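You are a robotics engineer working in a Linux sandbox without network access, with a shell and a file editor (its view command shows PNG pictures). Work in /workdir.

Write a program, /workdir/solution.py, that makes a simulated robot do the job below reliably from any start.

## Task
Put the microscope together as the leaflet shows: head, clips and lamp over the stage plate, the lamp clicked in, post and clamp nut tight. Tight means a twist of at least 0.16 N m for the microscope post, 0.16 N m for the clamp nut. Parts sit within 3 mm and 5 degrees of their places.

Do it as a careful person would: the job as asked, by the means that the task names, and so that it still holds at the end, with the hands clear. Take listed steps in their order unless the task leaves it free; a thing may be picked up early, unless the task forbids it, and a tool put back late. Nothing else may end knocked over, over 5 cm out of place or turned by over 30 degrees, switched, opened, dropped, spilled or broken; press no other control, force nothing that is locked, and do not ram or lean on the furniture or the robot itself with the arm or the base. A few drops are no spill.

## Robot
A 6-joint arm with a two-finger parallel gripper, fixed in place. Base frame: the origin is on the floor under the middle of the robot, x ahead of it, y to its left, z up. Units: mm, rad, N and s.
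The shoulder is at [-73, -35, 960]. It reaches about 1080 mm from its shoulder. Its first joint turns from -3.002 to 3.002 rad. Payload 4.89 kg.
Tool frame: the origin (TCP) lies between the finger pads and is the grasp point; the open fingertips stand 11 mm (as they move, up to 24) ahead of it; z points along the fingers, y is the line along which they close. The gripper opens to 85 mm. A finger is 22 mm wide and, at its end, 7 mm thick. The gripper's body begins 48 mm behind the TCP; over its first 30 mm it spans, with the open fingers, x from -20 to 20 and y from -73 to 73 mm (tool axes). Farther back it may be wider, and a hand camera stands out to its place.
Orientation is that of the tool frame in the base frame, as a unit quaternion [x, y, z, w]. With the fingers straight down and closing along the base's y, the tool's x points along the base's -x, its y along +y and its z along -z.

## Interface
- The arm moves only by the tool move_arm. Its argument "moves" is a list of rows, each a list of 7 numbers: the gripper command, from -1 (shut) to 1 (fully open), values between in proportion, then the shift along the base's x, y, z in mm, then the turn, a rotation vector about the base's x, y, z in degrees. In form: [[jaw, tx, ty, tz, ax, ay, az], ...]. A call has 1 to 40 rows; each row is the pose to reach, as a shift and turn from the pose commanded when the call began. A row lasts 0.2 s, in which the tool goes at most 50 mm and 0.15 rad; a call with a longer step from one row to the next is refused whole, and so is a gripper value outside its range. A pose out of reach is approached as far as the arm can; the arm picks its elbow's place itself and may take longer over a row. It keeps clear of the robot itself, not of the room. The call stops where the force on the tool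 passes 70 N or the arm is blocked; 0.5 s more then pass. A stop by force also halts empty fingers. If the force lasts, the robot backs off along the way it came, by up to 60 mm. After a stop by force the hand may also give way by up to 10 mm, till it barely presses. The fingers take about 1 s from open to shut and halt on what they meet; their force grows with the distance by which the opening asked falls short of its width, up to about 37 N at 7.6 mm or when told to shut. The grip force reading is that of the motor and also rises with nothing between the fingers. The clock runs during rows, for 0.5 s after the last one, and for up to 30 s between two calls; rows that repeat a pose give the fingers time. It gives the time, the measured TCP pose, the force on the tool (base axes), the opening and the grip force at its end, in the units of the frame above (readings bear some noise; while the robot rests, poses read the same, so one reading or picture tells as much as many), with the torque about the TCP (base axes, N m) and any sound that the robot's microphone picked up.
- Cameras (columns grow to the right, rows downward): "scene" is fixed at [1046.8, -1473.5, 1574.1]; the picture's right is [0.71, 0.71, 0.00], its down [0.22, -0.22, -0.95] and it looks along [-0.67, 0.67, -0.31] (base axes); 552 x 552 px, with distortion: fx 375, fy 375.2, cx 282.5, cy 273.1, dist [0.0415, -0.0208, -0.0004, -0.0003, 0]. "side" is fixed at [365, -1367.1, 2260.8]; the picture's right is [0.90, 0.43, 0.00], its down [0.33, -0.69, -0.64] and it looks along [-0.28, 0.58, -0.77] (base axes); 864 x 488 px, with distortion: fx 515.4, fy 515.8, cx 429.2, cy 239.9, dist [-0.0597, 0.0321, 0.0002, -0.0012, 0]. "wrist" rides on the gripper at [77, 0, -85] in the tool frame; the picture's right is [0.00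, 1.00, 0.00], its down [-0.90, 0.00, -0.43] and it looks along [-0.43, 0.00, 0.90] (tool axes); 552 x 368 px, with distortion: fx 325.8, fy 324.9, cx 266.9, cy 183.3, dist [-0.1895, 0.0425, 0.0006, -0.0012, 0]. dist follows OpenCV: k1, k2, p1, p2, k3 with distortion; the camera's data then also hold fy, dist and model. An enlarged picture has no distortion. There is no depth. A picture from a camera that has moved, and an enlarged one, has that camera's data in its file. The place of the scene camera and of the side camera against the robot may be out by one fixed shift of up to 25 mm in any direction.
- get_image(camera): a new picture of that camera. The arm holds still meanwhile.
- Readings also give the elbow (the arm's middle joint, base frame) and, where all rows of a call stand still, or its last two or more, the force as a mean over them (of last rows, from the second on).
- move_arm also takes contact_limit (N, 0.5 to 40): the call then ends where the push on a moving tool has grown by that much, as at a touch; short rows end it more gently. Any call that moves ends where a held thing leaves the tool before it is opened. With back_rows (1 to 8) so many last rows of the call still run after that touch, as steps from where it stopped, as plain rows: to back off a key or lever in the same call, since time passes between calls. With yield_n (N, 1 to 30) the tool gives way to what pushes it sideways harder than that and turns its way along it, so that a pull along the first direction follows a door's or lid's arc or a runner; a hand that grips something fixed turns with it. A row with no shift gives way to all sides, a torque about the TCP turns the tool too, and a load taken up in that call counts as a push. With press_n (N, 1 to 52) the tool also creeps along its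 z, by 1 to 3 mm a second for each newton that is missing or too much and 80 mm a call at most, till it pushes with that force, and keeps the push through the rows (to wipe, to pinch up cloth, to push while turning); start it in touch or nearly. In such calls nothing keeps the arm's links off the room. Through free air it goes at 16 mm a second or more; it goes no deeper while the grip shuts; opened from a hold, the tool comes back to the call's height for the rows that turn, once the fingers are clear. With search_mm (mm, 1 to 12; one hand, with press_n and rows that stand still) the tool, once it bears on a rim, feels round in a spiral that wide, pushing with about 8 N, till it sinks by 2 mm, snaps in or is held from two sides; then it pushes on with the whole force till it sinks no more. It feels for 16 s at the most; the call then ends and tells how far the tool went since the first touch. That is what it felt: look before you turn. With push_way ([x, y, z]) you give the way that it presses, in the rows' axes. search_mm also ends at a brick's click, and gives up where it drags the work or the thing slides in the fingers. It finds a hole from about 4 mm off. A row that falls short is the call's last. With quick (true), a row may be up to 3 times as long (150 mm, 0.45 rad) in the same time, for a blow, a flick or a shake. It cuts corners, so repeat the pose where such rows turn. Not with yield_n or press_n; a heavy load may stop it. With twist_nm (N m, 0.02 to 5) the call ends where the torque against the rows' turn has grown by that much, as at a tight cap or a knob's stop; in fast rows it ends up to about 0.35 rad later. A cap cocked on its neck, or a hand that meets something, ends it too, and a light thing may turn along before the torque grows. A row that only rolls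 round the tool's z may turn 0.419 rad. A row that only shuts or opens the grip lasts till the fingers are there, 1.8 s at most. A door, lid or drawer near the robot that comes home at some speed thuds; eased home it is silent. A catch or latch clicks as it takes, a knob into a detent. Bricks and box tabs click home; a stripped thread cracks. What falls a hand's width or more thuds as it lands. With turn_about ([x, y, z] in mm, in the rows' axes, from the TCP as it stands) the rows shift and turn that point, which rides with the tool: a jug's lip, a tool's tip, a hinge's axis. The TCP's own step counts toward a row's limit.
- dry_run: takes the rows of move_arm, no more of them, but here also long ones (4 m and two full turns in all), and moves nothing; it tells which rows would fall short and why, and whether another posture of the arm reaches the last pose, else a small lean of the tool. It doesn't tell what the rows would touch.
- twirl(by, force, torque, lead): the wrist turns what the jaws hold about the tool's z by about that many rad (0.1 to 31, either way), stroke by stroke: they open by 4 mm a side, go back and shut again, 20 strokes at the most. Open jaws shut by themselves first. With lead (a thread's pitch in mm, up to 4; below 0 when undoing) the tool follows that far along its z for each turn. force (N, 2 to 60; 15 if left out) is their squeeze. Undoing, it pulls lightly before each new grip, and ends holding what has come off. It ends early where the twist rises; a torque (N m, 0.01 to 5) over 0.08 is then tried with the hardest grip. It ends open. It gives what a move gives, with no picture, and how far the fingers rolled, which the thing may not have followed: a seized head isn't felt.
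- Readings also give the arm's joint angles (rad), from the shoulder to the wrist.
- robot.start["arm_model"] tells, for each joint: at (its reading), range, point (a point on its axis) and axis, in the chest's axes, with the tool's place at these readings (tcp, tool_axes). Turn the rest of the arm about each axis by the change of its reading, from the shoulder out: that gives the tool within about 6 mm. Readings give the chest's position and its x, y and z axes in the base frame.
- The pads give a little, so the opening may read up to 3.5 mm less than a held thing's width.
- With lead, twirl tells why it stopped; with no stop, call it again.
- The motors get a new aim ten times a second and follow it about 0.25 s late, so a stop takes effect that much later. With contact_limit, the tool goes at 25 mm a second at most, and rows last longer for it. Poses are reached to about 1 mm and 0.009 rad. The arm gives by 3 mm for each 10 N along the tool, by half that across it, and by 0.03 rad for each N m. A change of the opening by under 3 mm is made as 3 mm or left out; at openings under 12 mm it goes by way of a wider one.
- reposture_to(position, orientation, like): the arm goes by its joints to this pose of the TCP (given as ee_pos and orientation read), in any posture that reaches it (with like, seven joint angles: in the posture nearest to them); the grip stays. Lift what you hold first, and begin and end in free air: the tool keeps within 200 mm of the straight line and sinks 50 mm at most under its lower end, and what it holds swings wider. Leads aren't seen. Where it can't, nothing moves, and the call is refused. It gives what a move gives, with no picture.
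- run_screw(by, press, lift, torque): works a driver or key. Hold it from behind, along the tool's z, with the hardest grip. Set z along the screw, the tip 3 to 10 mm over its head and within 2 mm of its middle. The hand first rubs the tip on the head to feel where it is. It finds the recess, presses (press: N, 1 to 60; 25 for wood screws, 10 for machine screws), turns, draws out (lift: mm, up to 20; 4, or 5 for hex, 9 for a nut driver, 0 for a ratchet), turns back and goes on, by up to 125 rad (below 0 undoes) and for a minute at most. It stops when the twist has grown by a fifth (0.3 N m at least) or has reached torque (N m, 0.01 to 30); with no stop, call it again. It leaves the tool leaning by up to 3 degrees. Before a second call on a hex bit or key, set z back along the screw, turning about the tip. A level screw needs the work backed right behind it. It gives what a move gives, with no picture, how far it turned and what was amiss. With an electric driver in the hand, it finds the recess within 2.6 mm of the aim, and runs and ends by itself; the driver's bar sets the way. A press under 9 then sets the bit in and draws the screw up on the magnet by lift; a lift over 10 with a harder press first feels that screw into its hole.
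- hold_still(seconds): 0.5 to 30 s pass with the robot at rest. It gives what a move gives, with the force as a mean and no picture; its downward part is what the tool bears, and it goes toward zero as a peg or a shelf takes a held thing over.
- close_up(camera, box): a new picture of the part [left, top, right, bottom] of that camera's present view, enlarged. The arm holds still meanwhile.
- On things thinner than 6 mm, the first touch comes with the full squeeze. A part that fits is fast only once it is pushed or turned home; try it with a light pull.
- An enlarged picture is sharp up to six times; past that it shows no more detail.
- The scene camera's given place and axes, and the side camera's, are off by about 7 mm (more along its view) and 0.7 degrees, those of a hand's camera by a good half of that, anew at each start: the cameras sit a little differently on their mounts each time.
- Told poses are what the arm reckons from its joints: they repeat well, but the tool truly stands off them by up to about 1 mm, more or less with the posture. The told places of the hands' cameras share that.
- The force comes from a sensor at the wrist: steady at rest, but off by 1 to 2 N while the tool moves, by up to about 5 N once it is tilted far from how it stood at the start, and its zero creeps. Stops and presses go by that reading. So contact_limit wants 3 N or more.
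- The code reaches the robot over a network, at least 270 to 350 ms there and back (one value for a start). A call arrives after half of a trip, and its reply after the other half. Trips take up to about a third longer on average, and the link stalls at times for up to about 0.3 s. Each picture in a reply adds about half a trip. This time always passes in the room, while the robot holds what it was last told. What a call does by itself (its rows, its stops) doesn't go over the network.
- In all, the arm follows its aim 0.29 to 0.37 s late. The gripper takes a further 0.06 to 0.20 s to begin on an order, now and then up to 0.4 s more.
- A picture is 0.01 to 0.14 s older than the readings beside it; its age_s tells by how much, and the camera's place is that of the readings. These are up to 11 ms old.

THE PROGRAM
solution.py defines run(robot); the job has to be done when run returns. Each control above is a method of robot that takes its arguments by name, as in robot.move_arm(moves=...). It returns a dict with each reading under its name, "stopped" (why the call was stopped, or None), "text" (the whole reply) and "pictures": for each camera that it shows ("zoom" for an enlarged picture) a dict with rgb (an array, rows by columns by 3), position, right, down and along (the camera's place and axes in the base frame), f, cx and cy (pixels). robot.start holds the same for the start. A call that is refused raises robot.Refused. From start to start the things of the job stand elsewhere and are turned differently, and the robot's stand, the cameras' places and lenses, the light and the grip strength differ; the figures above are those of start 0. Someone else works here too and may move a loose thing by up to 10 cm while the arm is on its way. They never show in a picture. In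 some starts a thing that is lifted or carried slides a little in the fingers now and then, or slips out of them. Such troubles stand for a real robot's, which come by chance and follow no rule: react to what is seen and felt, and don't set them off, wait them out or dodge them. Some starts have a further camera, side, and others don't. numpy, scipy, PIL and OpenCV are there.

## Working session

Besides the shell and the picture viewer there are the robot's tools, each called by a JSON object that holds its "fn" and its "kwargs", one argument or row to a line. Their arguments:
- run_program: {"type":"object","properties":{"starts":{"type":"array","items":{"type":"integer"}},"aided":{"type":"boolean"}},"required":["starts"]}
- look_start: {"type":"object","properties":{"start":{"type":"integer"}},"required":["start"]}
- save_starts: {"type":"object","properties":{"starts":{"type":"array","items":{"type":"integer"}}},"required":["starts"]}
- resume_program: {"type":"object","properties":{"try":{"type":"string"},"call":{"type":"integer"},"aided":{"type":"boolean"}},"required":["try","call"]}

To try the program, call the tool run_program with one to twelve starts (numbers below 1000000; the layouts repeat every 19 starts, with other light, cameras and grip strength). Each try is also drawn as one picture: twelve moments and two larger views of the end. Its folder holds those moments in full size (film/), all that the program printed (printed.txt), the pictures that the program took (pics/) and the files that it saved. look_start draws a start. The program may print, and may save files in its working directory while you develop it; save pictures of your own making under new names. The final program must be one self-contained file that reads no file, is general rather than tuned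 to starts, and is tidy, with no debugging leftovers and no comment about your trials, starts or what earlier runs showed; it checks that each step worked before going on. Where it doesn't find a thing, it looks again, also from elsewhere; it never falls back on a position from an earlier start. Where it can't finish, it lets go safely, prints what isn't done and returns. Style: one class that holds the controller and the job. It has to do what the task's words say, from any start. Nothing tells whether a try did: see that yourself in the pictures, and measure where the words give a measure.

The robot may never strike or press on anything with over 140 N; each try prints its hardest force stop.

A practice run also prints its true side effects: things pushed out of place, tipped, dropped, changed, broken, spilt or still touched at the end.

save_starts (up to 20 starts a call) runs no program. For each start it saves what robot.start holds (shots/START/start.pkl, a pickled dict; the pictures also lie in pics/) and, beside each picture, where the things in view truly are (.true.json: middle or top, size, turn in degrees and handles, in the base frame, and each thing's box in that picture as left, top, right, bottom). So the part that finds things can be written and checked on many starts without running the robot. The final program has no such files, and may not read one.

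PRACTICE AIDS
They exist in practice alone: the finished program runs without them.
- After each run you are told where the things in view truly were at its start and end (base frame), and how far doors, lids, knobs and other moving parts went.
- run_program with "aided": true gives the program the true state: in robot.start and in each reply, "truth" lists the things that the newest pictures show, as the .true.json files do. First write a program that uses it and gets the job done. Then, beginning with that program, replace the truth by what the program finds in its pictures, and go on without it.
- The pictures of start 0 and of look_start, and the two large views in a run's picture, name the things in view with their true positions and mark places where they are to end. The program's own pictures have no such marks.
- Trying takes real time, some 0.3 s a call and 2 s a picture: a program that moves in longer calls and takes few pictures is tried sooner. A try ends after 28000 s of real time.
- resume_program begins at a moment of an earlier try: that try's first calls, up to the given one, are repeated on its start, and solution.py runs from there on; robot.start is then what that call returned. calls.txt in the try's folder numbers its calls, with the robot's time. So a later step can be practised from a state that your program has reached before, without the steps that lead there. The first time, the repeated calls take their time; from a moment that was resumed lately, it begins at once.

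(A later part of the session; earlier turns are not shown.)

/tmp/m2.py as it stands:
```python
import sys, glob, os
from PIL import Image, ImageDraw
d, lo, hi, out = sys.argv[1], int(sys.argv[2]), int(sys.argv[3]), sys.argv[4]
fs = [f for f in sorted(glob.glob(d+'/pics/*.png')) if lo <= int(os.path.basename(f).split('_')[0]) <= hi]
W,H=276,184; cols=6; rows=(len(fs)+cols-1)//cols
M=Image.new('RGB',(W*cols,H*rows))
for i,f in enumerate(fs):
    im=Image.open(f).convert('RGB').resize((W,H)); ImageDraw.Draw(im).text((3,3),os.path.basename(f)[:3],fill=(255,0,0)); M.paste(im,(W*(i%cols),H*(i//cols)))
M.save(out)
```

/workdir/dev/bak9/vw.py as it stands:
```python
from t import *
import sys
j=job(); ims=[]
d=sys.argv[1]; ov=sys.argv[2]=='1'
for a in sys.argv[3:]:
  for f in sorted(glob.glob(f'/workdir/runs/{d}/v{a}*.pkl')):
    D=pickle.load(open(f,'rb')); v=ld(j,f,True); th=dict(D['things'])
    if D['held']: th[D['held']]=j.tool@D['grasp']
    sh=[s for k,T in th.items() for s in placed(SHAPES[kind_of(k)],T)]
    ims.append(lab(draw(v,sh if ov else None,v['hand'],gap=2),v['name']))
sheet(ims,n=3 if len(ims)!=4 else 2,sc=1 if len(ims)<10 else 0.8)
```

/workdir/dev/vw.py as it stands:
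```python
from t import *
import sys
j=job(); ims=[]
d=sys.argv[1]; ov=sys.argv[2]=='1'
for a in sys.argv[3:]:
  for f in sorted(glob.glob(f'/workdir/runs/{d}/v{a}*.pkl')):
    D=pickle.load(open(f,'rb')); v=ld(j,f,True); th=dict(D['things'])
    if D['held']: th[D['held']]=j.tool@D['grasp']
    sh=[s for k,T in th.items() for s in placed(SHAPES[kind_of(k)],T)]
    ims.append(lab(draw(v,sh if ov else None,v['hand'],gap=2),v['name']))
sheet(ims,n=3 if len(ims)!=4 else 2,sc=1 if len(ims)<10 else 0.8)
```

{"fn": "run_program", "kwargs": {
  "starts": [224,225,226,227,228,229,230,231,232,233,234,235]
}}

```text
start 224: the program ran to its end; ended at 1330 s after 472 calls; force stops 0; side effects: none; picture: runs/056_start224/film.png
truly, at the start (base frame, mm): round stage plate middle [159.0, 718.0, 754.0], turned -45.0 degrees; stage clip middle [96.0, 640.0, 752.0], turned -49.0 degrees; stage clip middle [109.0, 635.0, 758.0], turned -45.0 degrees; stop ring middle [67.0, 747.0, 750.0], turned 75.0 degrees; focus arm middle [14.0, 806.0, 764.0], turned -45.0 degrees; microscope head middle [486.0, 395.0, 797.0], turned -50.0 degrees; eyepiece middle [328.0, 446.0, 766.0], turned -50.0 degrees; eyepiece middle [417.0, 333.0, 766.0], turned 82.0 degrees; spot lamp middle [355.0, 386.0, 752.0], turned -175.0 degrees; microscope post middle [110.0, 781.0, 811.0], turned -45.0 degrees; clamp nut middle [20.0, 692.0, 753.0], turned -45.0 degrees; microscope foot middle [251.0, 590.0, 759.0], turned -45.0 degrees; blue parts tray middle [425.0, 416.0, 748.0], turned -50.0 degrees; blue parts tray middle [67.0, 746.0, 748.0], turned -45.0 degrees
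truly, at the end (base frame, mm): round stage plate middle [234.0, 572.0, 762.0], turned -91.0 degrees; stage clip middle [263.0, 572.0, 763.0], turned -46.0 degrees; stage clip middle [233.0, 602.0, 763.0], turned -45.0 degrees; stop ring middle [292.0, 631.0, 842.0], turned 58.0 degrees; focus arm middle [259.0, 598.0, 868.0], turned -45.0 degrees; microscope head middle [234.0, 572.0, 889.0], turned -44.0 degrees; eyepiece middle [204.0, 582.0, 937.0], turned -36.0 degrees; eyepiece middle [244.0, 543.0, 937.0], turned 108.0 degrees; spot lamp middle [288.0, 574.0, 788.0], turned -45.0 degrees; microscope post middle [292.0, 631.0, 833.0], turned -44.0 degrees; clamp nut middle [292.0, 631.0, 897.0], turned -170.0 degrees; microscope foot middle [252.0, 590.0, 759.0], turned -45.0 degrees; microscope leaflet middle [481.0, 774.0, 873.0], turned -34.0 degrees; blue parts tray middle [68.0, 745.0, 748.0], turned -45.0 degrees; blue parts tray middle [425.0, 416.0, 748.0], turned -50.0 degrees
The microscope is assembled.

start 225: the program ran to its end; ended at 1038 s after 330 calls; force stops 0; side effects: none; picture: runs/056_start225/film.png
truly, at the start (base frame, mm): round stage plate middle [620.0, 495.0, 754.0], turned -90.0 degrees; stage clip middle [534.0, 518.0, 758.0], turned -73.0 degrees; stage clip middle [526.0, 472.0, 758.0], turned -90.0 degrees; stop ring middle [560.0, 575.0, 750.0], turned -90.0 degrees; focus arm middle [580.0, 660.0, 764.0], turned -90.0 degrees; microscope head middle [599.0, 42.0, 797.0], turned -100.0 degrees; eyepiece middle [535.0, 195.0, 766.0], turned -100.0 degrees; eyepiece middle [505.0, 41.0, 766.0], turned -12.0 degrees; spot lamp middle [647.0, 107.0, 753.0], turned -106.0 degrees; microscope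 post middle [630.0, 575.0, 811.0], turned -90.0 degrees; clamp nut middle [503.0, 575.0, 753.0], turned -90.0 degrees
truly, at the end (base frame, mm): round stage plate middle [570.0, 340.0, 762.0], turned -137.0 degrees; stage clip middle [602.0, 526.0, 753.0], turned 108.0 degrees; stage clip middle [590.0, 361.0, 763.0], turned -91.0 degrees; stop ring middle [560.0, 575.0, 750.0], turned -90.0 degrees; focus arm middle [580.0, 660.0, 764.0], turned -90.0 degrees; microscope head middle [599.0, 42.0, 797.0], turned -100.0 degrees; eyepiece middle [535.0, 195.0, 766.0], turned -100.0 degrees; eyepiece middle [505.0, 41.0, 766.0], turned -12.0 degrees; spot lamp middle [647.0, 107.0, 753.0], turned -106.0 degrees; microscope post middle [630.0, 575.0, 811.0], turned -90.0 degrees; clamp nut middle [503.0, 575.0, 753.0], turned -90.0 degrees; microscope leaflet middle [874.0, 288.0, 873.0], turned -108.0 degrees; blue parts tray middle [575.0, 102.0, 748.0], turned -100.0 degrees; microscope foot middle [595.0, 340.0, 759.0], turned -90.0 degrees
Stopped: the clip 2 could not be fitted.
Not done: clip 2, lamp, post, ring, arm, nut, head, eyepiece 1, eyepiece 2.

start 226: the program ran to its end; ended at 1267 s after 449 calls; force stops 0; side effects: none; picture: runs/056_start226/film.png
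truly, at the start (base frame, mm): round stage plate middle [200.0, 831.0, 754.0], turned -48.0 degrees; stop ring middle [102.0, 850.0, 750.0], turned -48.0 degrees; focus arm middle [60.0, 927.0, 764.0], turned -48.0 degrees; microscope head middle [501.0, 493.0, 797.0], turned -32.0 degrees; eyepiece middle [335.0, 492.0, 766.0], turned -32.0 degrees; eyepiece middle [416.0, 502.0, 766.0], turned -141.0 degrees; spot lamp middle [466.0, 431.0, 752.0], turned 79.0 degrees; microscope post middle [154.0, 897.0, 811.0], turned -48.0 degrees; clamp nut middle [60.0, 812.0, 753.0], turned -48.0 degrees
truly, at the end (base frame, mm): round stage plate middle [269.0, 679.0, 762.0], turned -56.0 degrees; stage clip middle [268.0, 708.0, 763.0], turned -46.0 degrees; stage clip middle [298.0, 678.0, 763.0], turned -45.0 degrees; stop ring middle [328.0, 737.0, 842.0], turned -80.0 degrees; focus arm middle [294.0, 704.0, 868.0], turned -45.0 degrees; microscope head middle [268.0, 679.0, 889.0], turned -46.0 degrees; eyepiece middle [239.0, 689.0, 937.0], turned -25.0 degrees; eyepiece middle [277.0, 649.0, 937.0], turned -89.0 degrees; spot lamp middle [323.0, 681.0, 788.0], turned -45.0 degrees; microscope post middle [327.0, 737.0, 833.0], turned -67.0 degrees; clamp nut middle [327.0, 737.0, 897.0], turned -172.0 degrees; microscope foot middle [286.0, 696.0, 759.0], turned -45.0 degrees; microscope leaflet middle [446.0, 925.0, 873.0], turned -46.0 degrees; blue parts tray middle [110.0, 864.0, 748.0], turned -48.0 degrees; blue parts tray middle [436.0, 494.0, 748.0], turned -32.0 degrees
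The microscope is assembled.

start 227: the program ran to its end; ended at 1276 s after 449 calls; force stops 0; side effects: none; picture: runs/056_start227/film.png
truly, at the start (base frame, mm): round stage plate middle [187.0, 751.0, 754.0], turned -42.0 degrees; stage clip middle [107.0, 697.0, 758.0], turned -42.0 degrees; stage clip middle [141.0, 666.0, 758.0], turned -42.0 degrees; stop ring middle [89.0, 788.0, 750.0], turned -130.0 degrees; focus arm middle [38.0, 832.0, 764.0], turned -42.0 degrees; microscope head middle [450.0, 365.0, 797.0], turned 147.0 degrees; eyepiece middle [320.0, 457.0, 766.0], turned -50.0 degrees; eyepiece middle [336.0, 408.0, 766.0], turned -61.0 degrees; spot lamp middle [440.0, 471.0, 752.0], turned 109.0 degrees; microscope post middle [134.0, 813.0, 811.0], turned -42.0 degrees; clamp nut middle [75.0, 737.0, 753.0], turned 131.0 degrees
truly, at the end (base frame, mm): round stage plate middle [269.0, 608.0, 762.0], turned -65.0 degrees; stage clip middle [268.0, 638.0, 763.0], turned -45.0 degrees; stage clip middle [298.0, 608.0, 763.0], turned -45.0 degrees; stop ring middle [327.0, 667.0, 842.0], turned -162.0 degrees; focus arm middle [294.0, 634.0, 868.0], turned -45.0 degrees; microscope head middle [268.0, 608.0, 889.0], turned -45.0 degrees; eyepiece middle [278.0, 578.0, 937.0], turned -41.0 degrees; eyepiece middle [239.0, 618.0, 937.0], turned -77.0 degrees; spot lamp middle [323.0, 610.0, 788.0], turned -45.0 degrees; microscope post middle [327.0, 667.0, 833.0], turned -68.0 degrees; clamp nut middle [327.0, 667.0, 897.0], turned -10.0 degrees; microscope foot middle [287.0, 626.0, 759.0], turned -45.0 degrees; microscope leaflet middle [493.0, 830.0, 873.0], turned -31.0 degrees; blue parts tray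 middle [94.0, 775.0, 748.0], turned -42.0 degrees; blue parts tray middle [417.0, 428.0, 748.0], turned -50.0 degrees
The microscope is assembled.

start 228: the program ran to its end; ended at 1253 s after 460 calls; force stops 0; side effects: none; picture: runs/056_start228/film.png
truly, at the start (base frame, mm): round stage plate middle [187.0, 823.0, 754.0], turned -47.0 degrees; stage clip middle [103.0, 776.0, 758.0], turned -47.0 degrees; stage clip middle [134.0, 742.0, 758.0], turned -47.0 degrees; stop ring middle [89.0, 841.0, 750.0], turned -47.0 degrees; focus arm middle [46.0, 917.0, 764.0], turned -47.0 degrees; microscope head middle [438.0, 439.0, 797.0], turned -87.0 degrees; eyepiece middle [350.0, 553.0, 766.0], turned -46.0 degrees; eyepiece middle [395.0, 506.0, 766.0], turned -46.0 degrees; microscope post middle [140.0, 888.0, 811.0], turned -47.0 degrees; clamp nut middle [47.0, 802.0, 753.0], turned -47.0 degrees
truly, at the end (base frame, mm): round stage plate middle [269.0, 678.0, 762.0], turned -51.0 degrees; stage clip middle [268.0, 707.0, 763.0], turned -45.0 degrees; stage clip middle [298.0, 678.0, 763.0], turned -45.0 degrees; stop ring middle [328.0, 737.0, 842.0], turned -85.0 degrees; focus arm middle [295.0, 704.0, 868.0], turned -44.0 degrees; microscope head middle [270.0, 678.0, 889.0], turned -44.0 degrees; eyepiece middle [240.0, 687.0, 937.0], turned -37.0 degrees; eyepiece middle [280.0, 648.0, 937.0], turned 32.0 degrees; spot lamp middle [323.0, 680.0, 788.0], turned -45.0 degrees; microscope post middle [327.0, 737.0, 833.0], turned -64.0 degrees; clamp nut middle [327.0, 737.0, 897.0], turned -151.0 degrees; microscope foot middle [286.0, 696.0, 759.0], turned -45.0 degrees; microscope leaflet middle [502.0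, 890.0, 873.0], turned -49.0 degrees; blue parts tray middle [96.0, 854.0, 748.0], turned -47.0 degrees; blue parts tray middle [448.0, 530.0, 748.0], turned -46.0 degrees
The microscope is assembled.

start 229: the program ran to its end; ended at 1527 s after 523 calls; force stops 0; side effects: none; picture: runs/056_start229/film.png
truly, at the start (base frame, mm): round stage plate middle [163.0, 791.0, 754.0], turned -49.0 degrees; stage clip middle [53.0, 727.0, 749.0], turned -11.0 degrees; stage clip middle [106.0, 713.0, 758.0], turned -49.0 degrees; stop ring middle [65.0, 813.0, 750.0], turned -49.0 degrees; focus arm middle [25.0, 890.0, 764.0], turned -49.0 degrees; microscope head middle [479.0, 458.0, 797.0], turned -53.0 degrees; eyepiece middle [324.0, 515.0, 766.0], turned -53.0 degrees; eyepiece middle [393.0, 401.0, 766.0], turned -138.0 degrees; spot lamp middle [446.0, 542.0, 752.0], turned -92.0 degrees; microscope post middle [118.0, 858.0, 811.0], turned -49.0 degrees; clamp nut middle [22.0, 776.0, 753.0], turned -49.0 degrees; blue parts tray middle [73.0, 827.0, 748.0], turned -49.0 degrees
truly, at the end (base frame, mm): round stage plate middle [233.0, 643.0, 762.0], turned -63.0 degrees; stage clip middle [262.0, 643.0, 763.0], turned -45.0 degrees; stage clip middle [236.0, 669.0, 763.0], turned -30.0 degrees; stop ring middle [292.0, 702.0, 842.0], turned -76.0 degrees; focus arm middle [259.0, 669.0, 868.0], turned -45.0 degrees; microscope head middle [233.0, 643.0, 889.0], turned -46.0 degrees; eyepiece middle [203.0, 654.0, 937.0], turned -56.0 degrees; eyepiece middle [242.0, 614.0, 937.0], turned -142.0 degrees; spot lamp middle [287.0, 645.0, 788.0], turned -45.0 degrees; microscope post middle [292.0, 702.0, 833.0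], turned -72.0 degrees; clamp nut middle [292.0, 702.0, 897.0], turned -174.0 degrees; microscope foot middle [251.0, 661.0, 759.0], turned -45.0 degrees; microscope leaflet middle [485.0, 807.0, 873.0], turned -45.0 degrees; blue parts tray middle [419.0, 481.0, 748.0], turned -53.0 degrees
Not done: clip 1.

start 230: the program ran to its end; ended at 1186 s after 395 calls; force stops 0; side effects: none; picture: runs/056_start230/film.png
truly, at the start (base frame, mm): round stage plate middle [265.0, 682.0, 754.0], turned -45.0 degrees; stage clip middle [182.0, 632.0, 758.0], turned -45.0 degrees; stage clip middle [215.0, 600.0, 758.0], turned -45.0 degrees; stop ring middle [166.0, 696.0, 750.0], turned -45.0 degrees; focus arm middle [120.0, 771.0, 764.0], turned -45.0 degrees; microscope head middle [570.0, 419.0, 797.0], turned -170.0 degrees; eyepiece middle [418.0, 393.0, 766.0], turned -44.0 degrees; eyepiece middle [539.0, 313.0, 766.0], turned 71.0 degrees; spot lamp middle [501.0, 462.0, 783.0], turned -44.0 degrees; microscope post middle [216.0, 746.0, 811.0], turned -45.0 degrees; clamp nut middle [126.0, 656.0, 753.0], turned -45.0 degrees; blue parts tray middle [517.0, 374.0, 748.0], turned -44.0 degrees; microscope foot middle [357.0, 555.0, 759.0], turned -45.0 degrees
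truly, at the end (base frame, mm): round stage plate middle [339.0, 537.0, 762.0], turned -67.0 degrees; stage clip middle [368.0, 536.0, 763.0], turned -45.0 degrees; stop ring middle [398.0, 596.0, 842.0], turned -79.0 degrees; focus arm middle [365.0, 563.0, 868.0], turned -46.0 degrees; microscope head middle [339.0, 538.0, 889.0], turned -45.0 degrees; eyepiece middle [310.0, 547.0, 937.0], turned -34.0 degrees; eyepiece middle [349.0, 508.0, 937.0], turned 101.0 degrees; spot lamp middle [393.0, 539.0, 788.0], turned -45.0 degrees; microscope post middle [398.0, 596.0, 833.0], turned -69.0 degrees; clamp nut middle [398.0, 596.0, 897.0], turned 180.0 degrees; microscope foot middle [357.0, 555.0, 759.0], turned -45.0 degrees; microscope leaflet middle [584.0, 747.0, 873.0], turned -48.0 degrees; blue parts tray middle [517.0, 374.0, 748.0], turned -44.0 degrees; blue parts tray middle [173.0, 711.0, 748.0], turned -45.0 degrees
The microscope is assembled.

start 231: the program ran to its end; ended at 1251 s after 427 calls; force stops 0; side effects: none; picture: runs/056_start231/film.png
truly, at the start (base frame, mm): round stage plate middle [269.0, 690.0, 754.0], turned -48.0 degrees; stage clip middle [152.0, 630.0, 752.0], turned -53.0 degrees; stage clip middle [214.0, 611.0, 758.0], turned -48.0 degrees; stop ring middle [171.0, 710.0, 750.0], turned -48.0 degrees; focus arm middle [129.0, 787.0, 764.0], turned -48.0 degrees; microscope head middle [569.0, 359.0, 797.0], turned -52.0 degrees; eyepiece middle [413.0, 414.0, 766.0], turned -52.0 degrees; eyepiece middle [453.0, 363.0, 766.0], turned -52.0 degrees; spot lamp middle [486.0, 437.0, 752.0], turned -114.0 degrees; microscope post middle [223.0, 757.0, 811.0], turned -48.0 degrees;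 clamp nut middle [128.0, 673.0, 753.0], turned -48.0 degrees; blue parts tray middle [179.0, 724.0, 748.0], turned -48.0 degrees
truly, at the end (base frame, mm): round stage plate middle [340.0, 538.0, 762.0], turned -71.0 degrees; stage clip middle [368.0, 537.0, 763.0], turned -46.0 degrees; stage clip middle [339.0, 567.0, 763.0], turned -46.0 degrees; stop ring middle [398.0, 596.0, 842.0], turned -65.0 degrees; focus arm middle [366.0, 562.0, 868.0], turned -44.0 degrees; microscope head middle [340.0, 537.0, 889.0], turned -45.0 degrees; eyepiece middle [310.0, 547.0, 937.0], turned -37.0 degrees; eyepiece middle [350.0, 507.0, 937.0], turned -42.0 degrees; spot lamp middle [393.0, 539.0, 788.0], turned -44.0 degrees; microscope post middle [398.0, 596.0, 833.0], turned -62.0 degrees; clamp nut middle [398.0, 596.0, 897.0], turned 174.0 degrees; microscope foot middle [357.0, 555.0, 759.0], turned -45.0 degrees; microscope leaflet middle [594.0, 736.0, 873.0], turned -54.0 degrees; blue parts tray middle [509.0, 381.0, 748.0], turned -52.0 degrees; blue parts tray middle [179.0, 724.0, 748.0], turned -48.0 degrees
The microscope is assembled.

start 232: the program ran to its end; ended at 1243 s after 433 calls; force stops 0; side effects: none; picture: runs/056_start232/film.png
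truly, at the start (base frame, mm): round stage plate middle [264.0, 801.0, 754.0], turned -34.0 degrees; stop ring middle [178.0, 793.0, 750.0], turned 131.0 degrees; focus arm middle [105.0, 861.0, 764.0], turned -34.0 degrees; microscope head middle [518.0, 338.0, 797.0], turned 20.0 degrees; eyepiece middle [380.0, 435.0, 766.0], turned -50.0 degrees; eyepiece middle [519.0, 454.0, 766.0], turned -49.0 degrees; spot lamp middle [449.0, 460.0, 752.0], turned -12.0 degrees; microscope post middle [203.0, 855.0, 811.0], turned -34.0 degrees; clamp nut middle [132.0, 750.0, 753.0], turned -34.0 degrees; blue parts tray middle [477.0, 406.0, 748.0], turned -50.0 degrees; microscope foot middle [357.0, 626.0, 759.0], turned -45.0 degrees
truly, at the end (base frame, mm): round stage plate middle [339.0, 608.0, 762.0], turned -72.0 degrees; stage clip middle [338.0, 637.0, 763.0], turned -45.0 degrees; stage clip middle [368.0, 608.0, 763.0], turned -45.0 degrees; stop ring middle [398.0, 667.0, 842.0], turned 116.0 degrees; focus arm middle [365.0, 634.0, 868.0], turned -45.0 degrees; microscope head middle [339.0, 608.0, 889.0], turned -45.0 degrees; eyepiece middle [309.0, 617.0, 937.0], turned -33.0 degrees; eyepiece middle [349.0, 578.0, 937.0], turned -36.0 degrees; spot lamp middle [393.0, 610.0, 788.0], turned -44.0 degrees; microscope post middle [398.0, 667.0, 833.0], turned -52.0 degrees; clamp nut middle [398.0, 667.0, 897.0], turned -175.0 degrees; microscope foot middle [357.0, 626.0, 759.0], turned -45.0 degrees; microscope leaflet middle [559.0, 796.0, 873.0], turned -49.0 degrees; blue parts tray middle [477.0, 406.0, 748.0], turned -50.0 degrees
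The microscope is assembled.

start 233: the program ran to its end; ended at 1308 s after 426 calls; force stops 0; side effects: none; picture: runs/056_start233/film.png
truly, at the start (base frame, mm): round stage plate middle [232.0, 797.0, 754.0], turned -47.0 degrees; stage clip middle [127.0, 721.0, 752.0], turned -36.0 degrees; stage clip middle [179.0, 716.0, 758.0], turned -47.0 degrees; stop ring middle [134.0, 815.0, 750.0], turned -47.0 degrees; focus arm middle [91.0, 891.0, 764.0], turned -47.0 degrees; microscope head middle [525.0, 447.0, 797.0], turned -39.0 degrees; eyepiece middle [360.0, 466.0, 766.0], turned -39.0 degrees; eyepiece middle [467.0, 415.0, 766.0], turned 51.0 degrees; spot lamp middle [430.0, 528.0, 752.0], turned -130.0 degrees; microscope post middle [185.0, 863.0, 811.0], turned -47.0 degrees; clamp nut middle [92.0, 776.0, 753.0], turned -47.0 degrees; microscope foot middle [322.0, 661.0, 759.0], turned -45.0 degrees; blue parts tray middle [142.0, 829.0, 748.0], turned -47.0 degrees; blue parts tray middle [461.0, 455.0, 748.0], turned -39.0 degrees
truly, at the end (base frame, mm): round stage plate middle [304.0, 644.0, 762.0], turned -65.0 degrees; stage clip middle [333.0, 643.0, 763.0], turned -45.0 degrees; stage clip middle [303.0, 673.0, 763.0], turned -45.0 degrees; stop ring middle [363.0, 702.0, 842.0], turned -79.0 degrees; focus arm middle [330.0, 668.0, 868.0], turned -45.0 degrees; microscope head middle [305.0, 642.0, 889.0], turned -45.0 degrees; eyepiece middle [275.0, 652.0, 937.0], turned -24.0 degrees; eyepiece middle [314.0, 613.0, 937.0], turned 59.0 degrees; spot lamp middle [358.0, 645.0, 788.0], turned -46.0 degrees; microscope post middle [363.0, 702.0, 833.0], turned -62.0 degrees; clamp nut middle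 [363.0, 702.0, 897.0], turned -177.0 degrees; microscope foot middle [322.0, 661.0, 759.0], turned -45.0 degrees; microscope leaflet middle [467.0, 910.0, 873.0], turned -35.0 degrees; blue parts tray middle [142.0, 829.0, 748.0], turned -47.0 degrees; blue parts tray middle [461.0, 455.0, 748.0], turned -39.0 degrees
The microscope is assembled.

start 234: the program ran to its end; ended at 1228 s after 435 calls; force stops 0; side effects: none; picture: runs/056_start234/film.png
truly, at the start (base frame, mm): round stage plate middle [547.0, 449.0, 754.0], turned -104.0 degrees; stage clip middle [462.0, 495.0, 758.0], turned -104.0 degrees; stage clip middle [451.0, 450.0, 758.0], turned -104.0 degrees; stop ring middle [509.0, 542.0, 750.0], turned -104.0 degrees; focus arm middle [550.0, 619.0, 764.0], turned -104.0 degrees; microscope head middle [570.0, 65.0, 797.0], turned 105.0 degrees; eyepiece middle [438.0, 100.0, 766.0], turned -76.0 degrees; eyepiece middle [502.0, 78.0, 766.0], turned 113.0 degrees; spot lamp middle [484.0, -6.0, 752.0], turned -165.0 degrees; microscope post middle [577.0, 524.0, 811.0], turned -104.0 degrees; clamp nut middle [454.0, 556.0, 753.0], turned -104.0 degrees; blue parts tray middle [525.0, 543.0, 748.0], turned -104.0 degrees; microscope foot middle [545.0, 290.0, 759.0], turned -90.0 degrees
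truly, at the end (base frame, mm): round stage plate middle [520.0, 290.0, 762.0], turned -88.0 degrees; stage clip middle [540.0, 269.0, 763.0], turned -90.0 degrees; stage clip middle [540.0, 311.0, 763.0], turned -90.0 degrees; stop ring middle [603.0, 290.0, 842.0], turned -127.0 degrees; focus arm middle [556.0, 290.0, 868.0], turned -91.0 degrees; microscope head middle [520.0, 291.0, 889.0], turned -91.0 degrees; eyepiece middle [505.0, 263.0, 937.0], turned -80.0 degrees; eyepiece middle [506.0, 319.0, 937.0], turned 127.0 degrees; spot lamp middle [559.0, 253.0, 788.0], turned -89.0 degrees; microscope post middle [603.0, 290.0, 833.0], turned -137.0 degrees; clamp nut middle [603.0, 290.0, 897.0], turned 153.0 degrees; microscope foot middle [545.0, 290.0, 759.0], turned -90.0 degrees; microscope leaflet middle [806.0, 287.0, 873.0], turned -84.0 degrees; blue parts tray middle [525.0, 543.0, 748.0], turned -104.0 degrees; blue parts tray middle [512.0, 31.0, 748.0], turned -76.0 degrees
The microscope is assembled.

start 235: the program ran to its end; ended at 1206 s after 421 calls; force stops 0; side effects: none; picture: runs/056_start235/film.png
truly, at the start (base frame, mm): round stage plate middle [265.0, 753.0, 754.0], turned -45.0 degrees; stage clip middle [182.0, 703.0, 758.0], turned -45.0 degrees; stage clip middle [215.0, 670.0, 758.0], turned -45.0 degrees; stop ring middle [157.0, 789.0, 750.0], turned -134.0 degrees; focus arm middle [120.0, 841.0, 764.0], turned -45.0 degrees; microscope head middle [518.0, 354.0, 797.0], turned 82.0 degrees; eyepiece middle [402.0, 469.0, 766.0], turned -52.0 degrees; eyepiece middle [453.0, 449.0, 766.0], turned -32.0 degrees; spot lamp middle [502.0, 501.0, 753.0], turned -9.0 degrees; microscope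 post middle [216.0, 817.0, 811.0], turned -45.0 degrees; clamp nut middle [126.0, 727.0, 753.0], turned -45.0 degrees; blue parts tray middle [498.0, 435.0, 748.0], turned -52.0 degrees; microscope foot middle [357.0, 626.0, 759.0], turned -45.0 degrees
truly, at the end (base frame, mm): round stage plate middle [339.0, 608.0, 762.0], turned -72.0 degrees; stage clip middle [368.0, 608.0, 763.0], turned -46.0 degrees; stage clip middle [338.0, 638.0, 763.0], turned -45.0 degrees; stop ring middle [398.0, 667.0, 842.0], turned 153.0 degrees; focus arm middle [365.0, 633.0, 868.0], turned -45.0 degrees; microscope head middle [340.0, 608.0, 889.0], turned -45.0 degrees; eyepiece middle [310.0, 617.0, 937.0], turned -35.0 degrees; eyepiece middle [349.0, 578.0, 937.0], turned -25.0 degrees; spot lamp middle [393.0, 610.0, 788.0], turned -45.0 degrees; microscope post middle [398.0, 667.0, 833.0], turned -55.0 degrees; clamp nut middle [398.0, 667.0, 897.0], turned -167.0 degrees; microscope foot middle [357.0, 626.0, 759.0], turned -45.0 degrees; microscope leaflet middle [536.0, 865.0, 873.0], turned -27.0 degrees; blue parts tray middle [173.0, 781.0, 748.0], turned -45.0 degrees; blue parts tray middle [498.0, 435.0, 748.0], turned -52.0 degrees
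The microscope is assembled.
```

```bash
cd /workdir/runs/056_start225; grep -vE "foot foot" log.txt | cut -c1-170 | sed -n '/== .* clip 2/,$p' | head -130
```

```text
== [80] t=200 clip 2
[86] measure clip 2 0.87 [-0.2  0.4  0. ] [0.2 1.  0.1] at [534.8 518.  758.7] tilt 1
[86] plan clip 2 goal cost 3.0 lean (9 7) w 12 held 6.5 play 6 6
[89] before clip 2 0.07 [ 0.5 -0.3  0.5] [ 1.1  0.4 -0.7] at [534.6 517.7 758.8] tilt 1
clip 2: it has been moved
[103] measure clip 2 0.12 [ 0.5 -2.1 -6.1] [-12.   -1.5   3.4] at [533.9 516.2 756.5] tilt 13
[109] search clip 2 0.21  at [532.4 402.6 747.1] tilt 90
[119] measure clip 2 0.00 [-4.4 -2.7  3.4] [4.9 0.2 7.7] at [534.8 400.8 745. ] tilt 90
[125] search clip 2 0.24  at [376.  466.3 748.7] tilt 90
[135] measure clip 2 0.35 [-7.7 18.6  2.3] [-3.2  0.4 12.4] at [371.1 447.2 750.7] tilt 90
[141] search clip 2 0.0
[147] search clip 2 0.32  at [376.  230.3 746.9] tilt 90
[157] measure clip 2 0.37 [-1.2 -0.7 -0.5] [0.3 0.2 4.4] at [376.6 230.9 746.7] tilt 90
[163] search clip 2 0.37  at [749.7 203.  748.7] tilt 170
[173] measure clip 2 0.48 [ 1.3 16.2 10.7] [14.  89.3  3. ] at [742.9 187.1 745.8] tilt 90
clip 2: there is no way to grip it
[187] measure clip 2 0.47 [ 0.5  0.3 -0.2] [-0.9 -0.  -2.6] at [742.8 186.8 745.4] tilt 90
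[193] search clip 2 0.34  at [750.6 111.8 756.6] tilt 2
[203] measure clip 2 0.35 [36.9  6.3 -3.4] [  1.9  -5.5 -90.1] at [733.5 137.5 751.4] tilt 7
[209] search clip 2 0.30  at [733.3 140.9 754.3] tilt 4
[219] measure clip 2 0.50 [ -6.5 -40.1  -8.4] [-129.4    1.7 -121. ] at [727.8 140.4 745.2] tilt 90
[219] plan clip 2 floor cost 7.3 lean (7 59) w 12 held 5.5 play 3.5 3.5
[222] before clip 2 0.35 [ 2.2 -0.5  0. ] [-2.3  0.  -3.8] at [728.7 140.6 746.2] tilt 90
clip 2: it has been moved
[236] measure clip 2 0.46 [ 1.7 -0.3  0. ] [-0.5  0.1 -1.3] at [728.1 140.6 746.4] tilt 90
[242] search clip 2 0.31  at [749.3 109.8 756.4] tilt 5
[252] measure clip 2 0.34 [38.   6.5 -4.5] [  5.7   4.5 -88.6] at [732.9 136.2 750.4] tilt 4
[258] search clip 2 0.31  at [724.8 138.1 750.2] tilt 90
[268] measure clip 2 0.46 [-2.5 -3.1  1.1] [-0.6  0.3  1. ] at [727.  140.6 748.1] tilt 90
[274] search clip 2 0.35  at [749.9 204.7 749.8] tilt 170
[284] measure clip 2 0.51 [ 2.9 31.3 11.5] [12.7 91.7  2.1] at [737.9 174.7 748.3] tilt 90
[284] plan clip 2 floor cost 9.6 lean (22 44) w 12 held 3.0 play 3.5 3.5
[287] before clip 2 0.00 [-12.9   0.7   0.4] [ 0.3  0.  11.6] at [737.9 173.6 739.2] tilt 90
clip 2: it has been moved
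[301] measure clip 2 0.49 [-2.1 -0.5  0.5] [0.2 0.2 0.4] at [738.5 175.  746.3] tilt 90
clip 2: there is no way to grip it
[315] measure clip 2 0.50 [-0.6 -0.   0.2] [0.1 0.2 0.5] at [738.7 175.  745.9] tilt 90
clip 2: there is no way to grip it
[329] measure clip 2 0.49 [ 0.1 -0.1  0. ] [-0.   0.2 -0.1] at [738.8 175.  745.9] tilt 90
clip 2: there is no way to grip it
Stopped: the clip 2 could not be fitted.
Not done: clip 2, lamp, post, ring, arm, nut, head, eyepiece 1, eyepiece 2.
```

```bash
cd /workdir/runs/056_start229; grep -E "clip 1|==|Trouble|: " log.txt | grep -v "^   " | cut -c1-150 | head -90
```

```text
[30] survey clip 1 0.71  at [106.3 712.3 759.3] tilt 4
== [30] t=66 plate
== [54] t=137 clip 1
[60] measure clip 1 0.85 [-0.6  0.3  0.4] [0.3 4.2 0.6] at [106.3 712.8 759.6] tilt 1
[60] plan clip 1 goal cost 3.6 lean (16 15) w 12 held 6.5 play 6 6
[63] before clip 1 0.89 [ 0.2  0.2 -0.9] [-0.3 -0.7 -0. ] at [106.6 712.8 758.8] tilt 1
[64] down clip 1 0.00 [-0.1  0.2  0. ] [-0.1 -0.2  0.2] F=[-0.6  0.1  1.1]
[66] shut clip 1 0.81 [-0.3 -0.2  0.5] [ 0.1 -0.8  0.1] w=12.0
[69] grasp clip 1 0.77 [ 0.3  0.  -1.3] [-0.  -3.5 -0.1] w=12.0
[71] touch clip 1 2.78 [-0.5  0.4  2.8] [-0.1  0.2  0. ] F=[-0.4  0.   1.8]
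[78] measure clip 1 0.78 GOAL [-0.3  0.1  1.5] [-1.  -0.7 -0.2]
== [78] t=187 clip 2
== [102] t=238 lamp
== [210] t=550 post
== [264] t=755 ring
== [288] t=810 arm
== [312] t=863 nut
[358] inspect clip 1 0.49 GOAL [-1.   0.  -0.1] [-1.1  6.2 -3.4]
== [358] t=1117 clip 1
[362] measure clip 1 0.72 GOAL [-0.1 -0.1  0.7] [-0.6  0.5 15.5]
clip 1: there is no way to grip it
[370] measure clip 1 0.82 GOAL [-0.4 -0.2  0.9] [-1.   0.2 15.3]
clip 1: there is no way to grip it
[378] measure clip 1 0.84 GOAL [-0.1 -0.1  1.1] [-1.   0.3 15.3]
clip 1: there is no way to grip it
[386] measure clip 1 0.84 GOAL [ 0.1 -0.2  1.4] [-1.   0.2 15.3]
clip 1: there is no way to grip it
[394] measure clip 1 0.74 GOAL [-0.   0.2  0.5] [ 0.5 -0.  15.6]
clip 1: there is no way to grip it
== [394] t=1215 arm
== [416] t=1272 head
== [452] t=1353 arm
== [456] t=1365 eyepiece 1
== [484] t=1431 eyepiece 2
== [518] t=1509 clip 2
Not done: clip 1.
```

```bash
cd /workdir/runs/056_start229; sed -n '/== \[78\]/,/== \[264\]/p' log.txt | grep -vE "before|down|shut|twist" | cut -c1-170; cd /workdir/dev; python3 /tmp/m2.py ../runs/056_start225 85 125 /tmp/a.png
```

```text
== [78] t=187 clip 2
[84] measure clip 2 0.77 [-0.8  1.7  1.3] [1.5 3.2 1. ] at [ 52.6 727.7 751.5] tilt 18
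[84] plan clip 2 goal cost 3.4 lean (3 15) w 12 held 6.5 play 6 6
[93] grasp clip 2 0.79 [-0.1 -0.2  0.1] [-0.3 -2.1  0.1] w=12.0
[94] base foot 0.96 [ 0.4  0.  -0. ] [ 0.  0. -0.] at [251.2 661.1 759.3] tilt 0
[95] touch clip 2 0.30 [-0.   0.4  0.3] [-0.1 -0.1 -0.1] F=[-0.6  0.8  1.3]
[102] measure clip 2 0.88 GOAL [-0.1  0.3  1.3] [-0.3  0.  -0.3]
== [102] t=238 lamp
[108] measure lamp 0.52 [1.4 0.5 0.5] [ 1.4 -4.3  4. ] at [444.8 542.2 752.3] tilt 90
[108] plan lamp floor cost 3.8 lean (15 15) w 18 held 9.0 play 3.5 6
[117] grasp lamp 0.55 [-0.7 -0.4  0.9] [0.4 2.9 1.8] w=17.6
[118] touch lamp -2.04 [-2.  -0.6 -0.9] [-0.1  0.3  0.1] F=[-0.8  0.4  4.2]
[125] measure lamp 0.54 [3.1 1.5 1.2] [ 1.6 -1.7  2. ] at [ 85.5 719.5 753.2] tilt 92
[125] plan lamp goal cost 5.7 lean (47 45) w 18 held 11.0 play 6 6
[134] grasp lamp 0.52 [-11.6   0.2  11.7] [0.1 2.8 1.1] w=17.6
[135] base foot 0.88 [-0.2 -0.2 -0. ] [ 0.  -0.  -0.2] at [250.6 661.4 759.3] tilt 0
[136] touch lamp -1.49 [-0.8  0.5 -1.5] [0.  0.1 0.1] F=[ 1.  -1.3 -1.4]
[149] measure lamp 0.63 GOAL [-8.5 11.9  9. ] [ 50.8 -80.9  56.7]
[149] plan lamp floor cost 1.8 lean (0 10) w 18 held 20.0 play 6 6
[158] grasp lamp 0.66 [-0.7 -0.3  1. ] [-0.4 -0.9 -0.5] w=18.0
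[159] touch lamp -0.42 [-0.4 -0.5 -0.2] [0.1 0.1 0.2] F=[-0.4  0.3  1.6]
[172] measure lamp 0.50 [0.9 0.1 1. ] [-0.7 -1.8  2.9] at [ 85.7 718.7 752.7] tilt 92
[172] plan lamp goal cost 5.7 lean (47 45) w 18 held 11.0 play 6 6
[181] grasp lamp 0.73 [-0.9  0.   1. ] [ 0.2 -0.5 -0.7] w=17.6
[182] base foot 0.90 [ 0.2  0.2 -0. ] [ 0.   0.  -0.1] at [251.2 661.4 759.3] tilt 0
[183] touch lamp 7.62 [-0.8  0.3  7.6] [ 0.   0.2 -0. ] F=[ 0.9 -0.3 -1.4]
[184] felt lamp -0.05 [-0.1  0.1 -0. ] [-0.1  0.3 -0. ] F=[ 1.6 -2.7  8. ]
[191] foot foot 0.97 [ 0.5 -0.1  0. ] [ 0.  0. -0.] at [251.2 660.9 759.3] tilt 0
[195] measure lamp 0.78 GOAL [0.3 0.1 1.2] [ 0.1  0.1 -1. ]
[195] plan lamp goal cost 1.3 lean (0 0) w 18 held 22.5 play 6 6
[202] turned lamp 0.00 [0.1 0.3 1.1] [0.1 0.1 0.1] F=[0.2 0.7 1.3]
   [203] w=18.0 F=[-3.2 -5.3 25.1] heard: snap
[203] pressed lamp -0.10 [ 0.1  0.3 -0.1] [0.1 0.1 0.1] F=[-3.2 -5.3 25.1]
[210] measure lamp 0.75 GOAL [0.  0.4 0.1] [0.1 0.1 0.1]
== [210] t=550 post
[216] measure post 0.81 [-0.4  1.   1. ] [ 0.   0.1 -0.4] at [118.2 858.4 811.9] tilt 0
[216] plan post goal cost 0.9 lean (0 0) w 20 held 31.5 play 6 6
[225] grasp post 0.83 [ 0.2 -0.2 -0.7] [ 0.2 -0.3  0. ] w=20.0
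[226] base foot 0.97 [ 0.3  0.2 -0. ] [-0.  0. -0.] at [251.3 661.3 759.3] tilt 0
[227] touch post 5.61 [ 0.3 -0.3  5.6] [ 0.  -0.1  0.1] F=[ 0.8  1.4 -1.9]
   [228] w=31.2 F=[-0.4  0.2  0.2] fingers rolled: 18.326 | strokes: 7
[228] twirl thread 0
[229] twirl thread 0
[264] measure post 0.77 GOAL [ 0.4 -0.   0.3] [-0.1  0.   0. ]
== [264] t=755 ring
```

View /tmp/a.png

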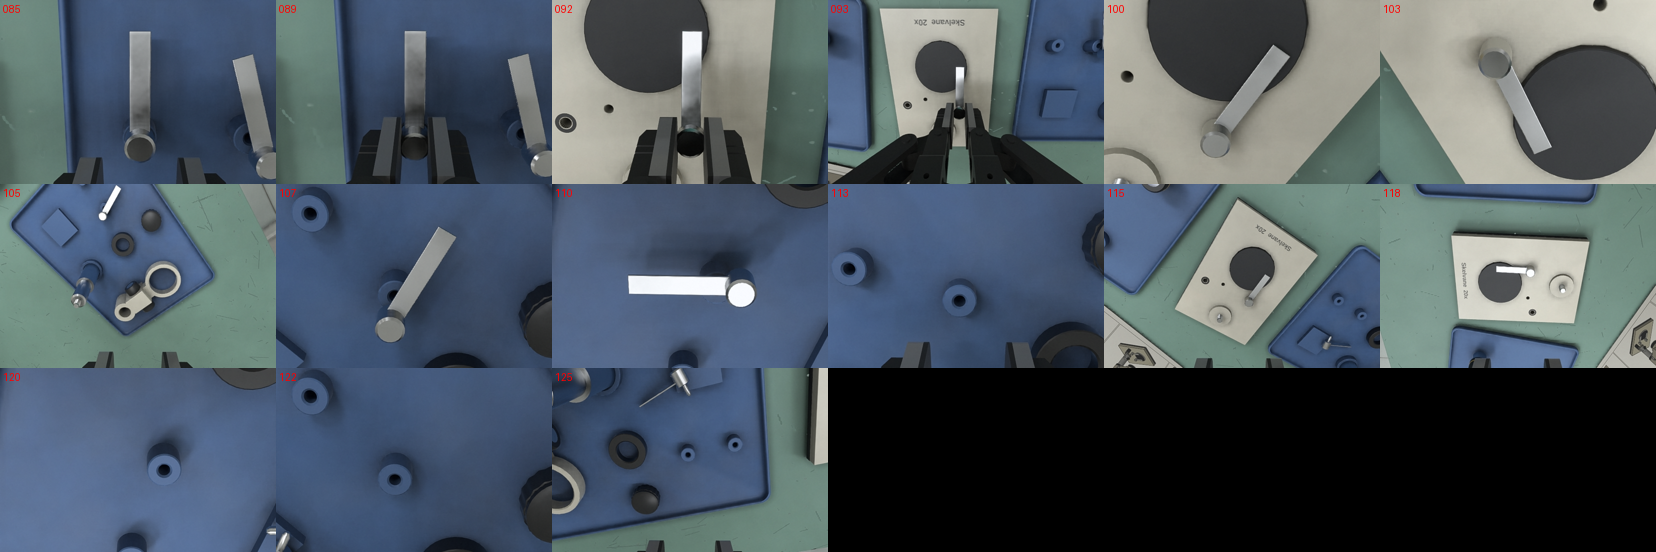

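```bash
cd /workdir/dev; sed -n '/^def sweep/,/^def [a-z]*(/p' geo.py; sed -n '/^def fit/,/^def sweep/p' geo.py | head -90; ls ../runs/056_start225/v1[0-1]*; python3 vw.py 056_start225 0 105 107 109 101 103 099
```

```text
def sweep(views, shapes, rests, area, size, cell=2.0):
    """Scored poses on the level area of this size at which the colours in the views suit the shapes."""
    pad = int(80 / cell)
    columns, rows = (int(length / cell) for length in size)
    x, y = np.meshgrid(*(cell * (np.arange(-pad, n + pad) - n / 2) for n in (columns, rows)))

    @functools.cache
    def layer(colour, storey):
        points = apply(area, np.dstack([x, y, np.full(x.shape, 3.0 * storey)]))
        seen = np.array([sample(v['classes'][colour], project(v, points)) for v in views])
        return np.where(np.isfinite(seen).sum(axis=0) > 1, np.fmin.reduce(seen), 0)

    def match(group, R):
        shifts = np.round(group[:, :3] @ R.T / [cell, cell, 3]).astype(int) + [pad, pad, 0]
        return sum(layer(colour, storey)[j:j + rows, i:i + columns]
                   for (i, j, storey), colour in zip(shifts, group[:, 3])) / len(group)

    found = []
    for k, rest in enumerate(rests):
        top, body, beside = probes(placed(shapes, rest))
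        for R in (rot(Z, yaw) for yaw in range(0, 360, 6)):
            score = np.sqrt(match(top, R)) * match(body, R) * (1 - 0.65 * match(beside, R))
            for j, i in np.argwhere((score > 0.36) & (score == ndimage.maximum_filter(score, 9))):
                place = [x[j + pad, i + pad], y[j + pad, i + pad], 0]
                found.append((float(score[j, i]) * (0.9 if k else 1.0), area @ pose(place, R) @ rest))
    return found


# -------------------------------------------------------------------- the kit


def corners_of(boxes):
    """All corners of boxes given by their low and high ones."""
    return boxes[:, np.array(list(np.ndindex(2, 2, 2))), np.arange(3)].reshape(-1, 3)
def fit(shapes, T, views, others=(), reaches=(2.5, 1.6, 1.0, 0.6, 0.4, 0.3), slack=(5, 5, 5, 5, 5, 5),
        axes=np.eye(3), pivot=(0, 0, 0), wobble=0.3, camera=None):
    """Refines the pose T till the outlines of shapes lie on the edges in the views.

    slack is how far T may be off, in mm along and degrees about axes; wobble how far each view's
    place may be. With camera (the mount's error so far) that is refined too. Returns the pose,
    the share of the outline that found an edge, the mount's error, and each view's own shift."""
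    prior = np.r_[slack[:3], np.radians(slack[3:]), [10, 10, 15], np.radians([1, 1, 1]), [wobble] * 3 * len(views)]
    prior = 1 / prior ** 2
    total, support = np.zeros(len(prior)), 0.0
    for reach in reaches:
        centre, rows, offsets, weights, scales = apply(T, pivot), [], [], [], []
        for i, view in enumerate(views):
            at = view['T'] if camera is None else view['told'] @ camera
            view = dict(view, T=pose(total[12 + 3 * i:15 + 3 * i]) @ at)
            px = view['f'] / np.linalg.norm(centre - at[:3, 3])
            hidden = list(others) + view.get('hand', [])
            points, uv, normal = seen_edges(view, placed(shapes, T), hidden, max(0.7, 3 / px))
            if len(points) < 5:
                continue
            offset, strength = edge_offsets(view, uv, normal, max(1.6, reach * px))
            c = apply(inv(view['T']), points)
            slope = np.c_[normal, -np.sum(normal * c[:, :2], axis=1) / c[:, 2]] * view['f'] / c[:, 2:]
            world = slope @ at[:3, :3].T
            row = np.zeros((len(points), len(prior)))
            row[:, :6] = np.c_[world @ axes, np.cross(points - centre, world) @ axes]
            if camera is not None:
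                row[:, 6:12] = -np.c_[slope, np.cross(c, slope)]
            row[:, 12 + 3 * i:15 + 3 * i] = -world
            rows.append(row)
            offsets.append(offset)
            weights.append(np.clip((strength - 1.2) / 4, 0, 1))
            scales.append(np.tile([max(0.6, 0.4 * reach * px), max(1.0, 0.25 * px)], (len(points), 1)))
        if not rows:
            return T, 0.0, camera, total[12:].reshape(-1, 3)
        J, offset, weight, scale = np.vstack(rows), np.concatenate(offsets), np.concatenate(weights), np.vstack(scales)
        step = np.zeros(len(prior))
        for _ in range(6):
            w = weight / (1 + ((offset - J @ step) / scale[:, 0]) ** 2) ** 2 / scale[:, 0] ** 2 / 3
            step = np.linalg.solve((J.T * w) @ J + np.diag(prior), (J.T * w) @ offset - prior * total)
        total += step
        support = float(np.mean(weight * (np.abs(offset - J @ step) < scale[:, 1])))
        T = pose(centre + axes @ step[:3], rotvec(axes @ step[3:6])) @ pose(-centre) @ T
        if camera is not None:
            camera = camera @ pose(step[6:9], rotvec(step[9:12]))
    return T, support, camera, total[12:].reshape(-1, 3)


def from_above(view, image, height, low, high, cell):
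    """The image laid onto a level plane; rows run along y and columns along x."""
    x, y = np.meshgrid(np.arange(low[0], high[0], cell), np.arange(low[1], high[1], cell))
    uv = project(view, np.dstack([x, y, np.full(x.shape, height)]))
    return cv2.remap(image, uv.astype(np.float32), None, cv2.INTER_LINEAR)


def probes(shapes, count=50):
    """Three groups of (x, y, z, colour) rows: points on top of, all over and just beside the shapes."""
    cloud, eye = surface(shapes), 1e4 * Z
    x, y = np.meshgrid(*(np.arange(cloud[:, i].min() - 6, cloud[:, i].max() + 6) for i in (0, 1)))
    share, colour = (a.reshape(x.shape) for a in cast(shapes, eye, np.c_[x.ravel(), y.ravel(), 0 * x.ravel()]))
    distance, nearest = ndimage.distance_transform_edt(colour < 0, return_indices=True)
    plain = STRAY_DARK if np.all(colour <= DARK) else CHROME
    table = np.dstack([x, y, 1e4 * (1 - share[tuple(nearest)]), np.where(colour < 0, plain, colour)])
    top, beside = table[ndimage.binary_erosion(colour > OTHER)], table[(distance > 3) & (distance < 5)]
    matt = [s for s in shapes if s['colour'] in (DARK, LIGHT)]
    body = np.pad(surface(matt), ((0, 0), (0, 1)), constant_values=OTHER) if matt else top
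    return [rows[np.random.default_rng(0).permutation(len(rows))[:count]] for rows in (top, body, beside)]


def sweep(views, shapes, rests, area, size, cell=2.0):
../runs/056_start225/v101_clip2.pkl
../runs/056_start225/v103_clip2.pkl
../runs/056_start225/v105_clip2.pkl
../runs/056_start225/v107_clip2.pkl
../runs/056_start225/v109_clip2.pkl
../runs/056_start225/v111_clip2.pkl
../runs/056_start225/v113_clip2.pkl
../runs/056_start225/v115_clip2.pkl
../runs/056_start225/v117_clip2.pkl
../runs/056_start225/v119_clip2.pkl
```

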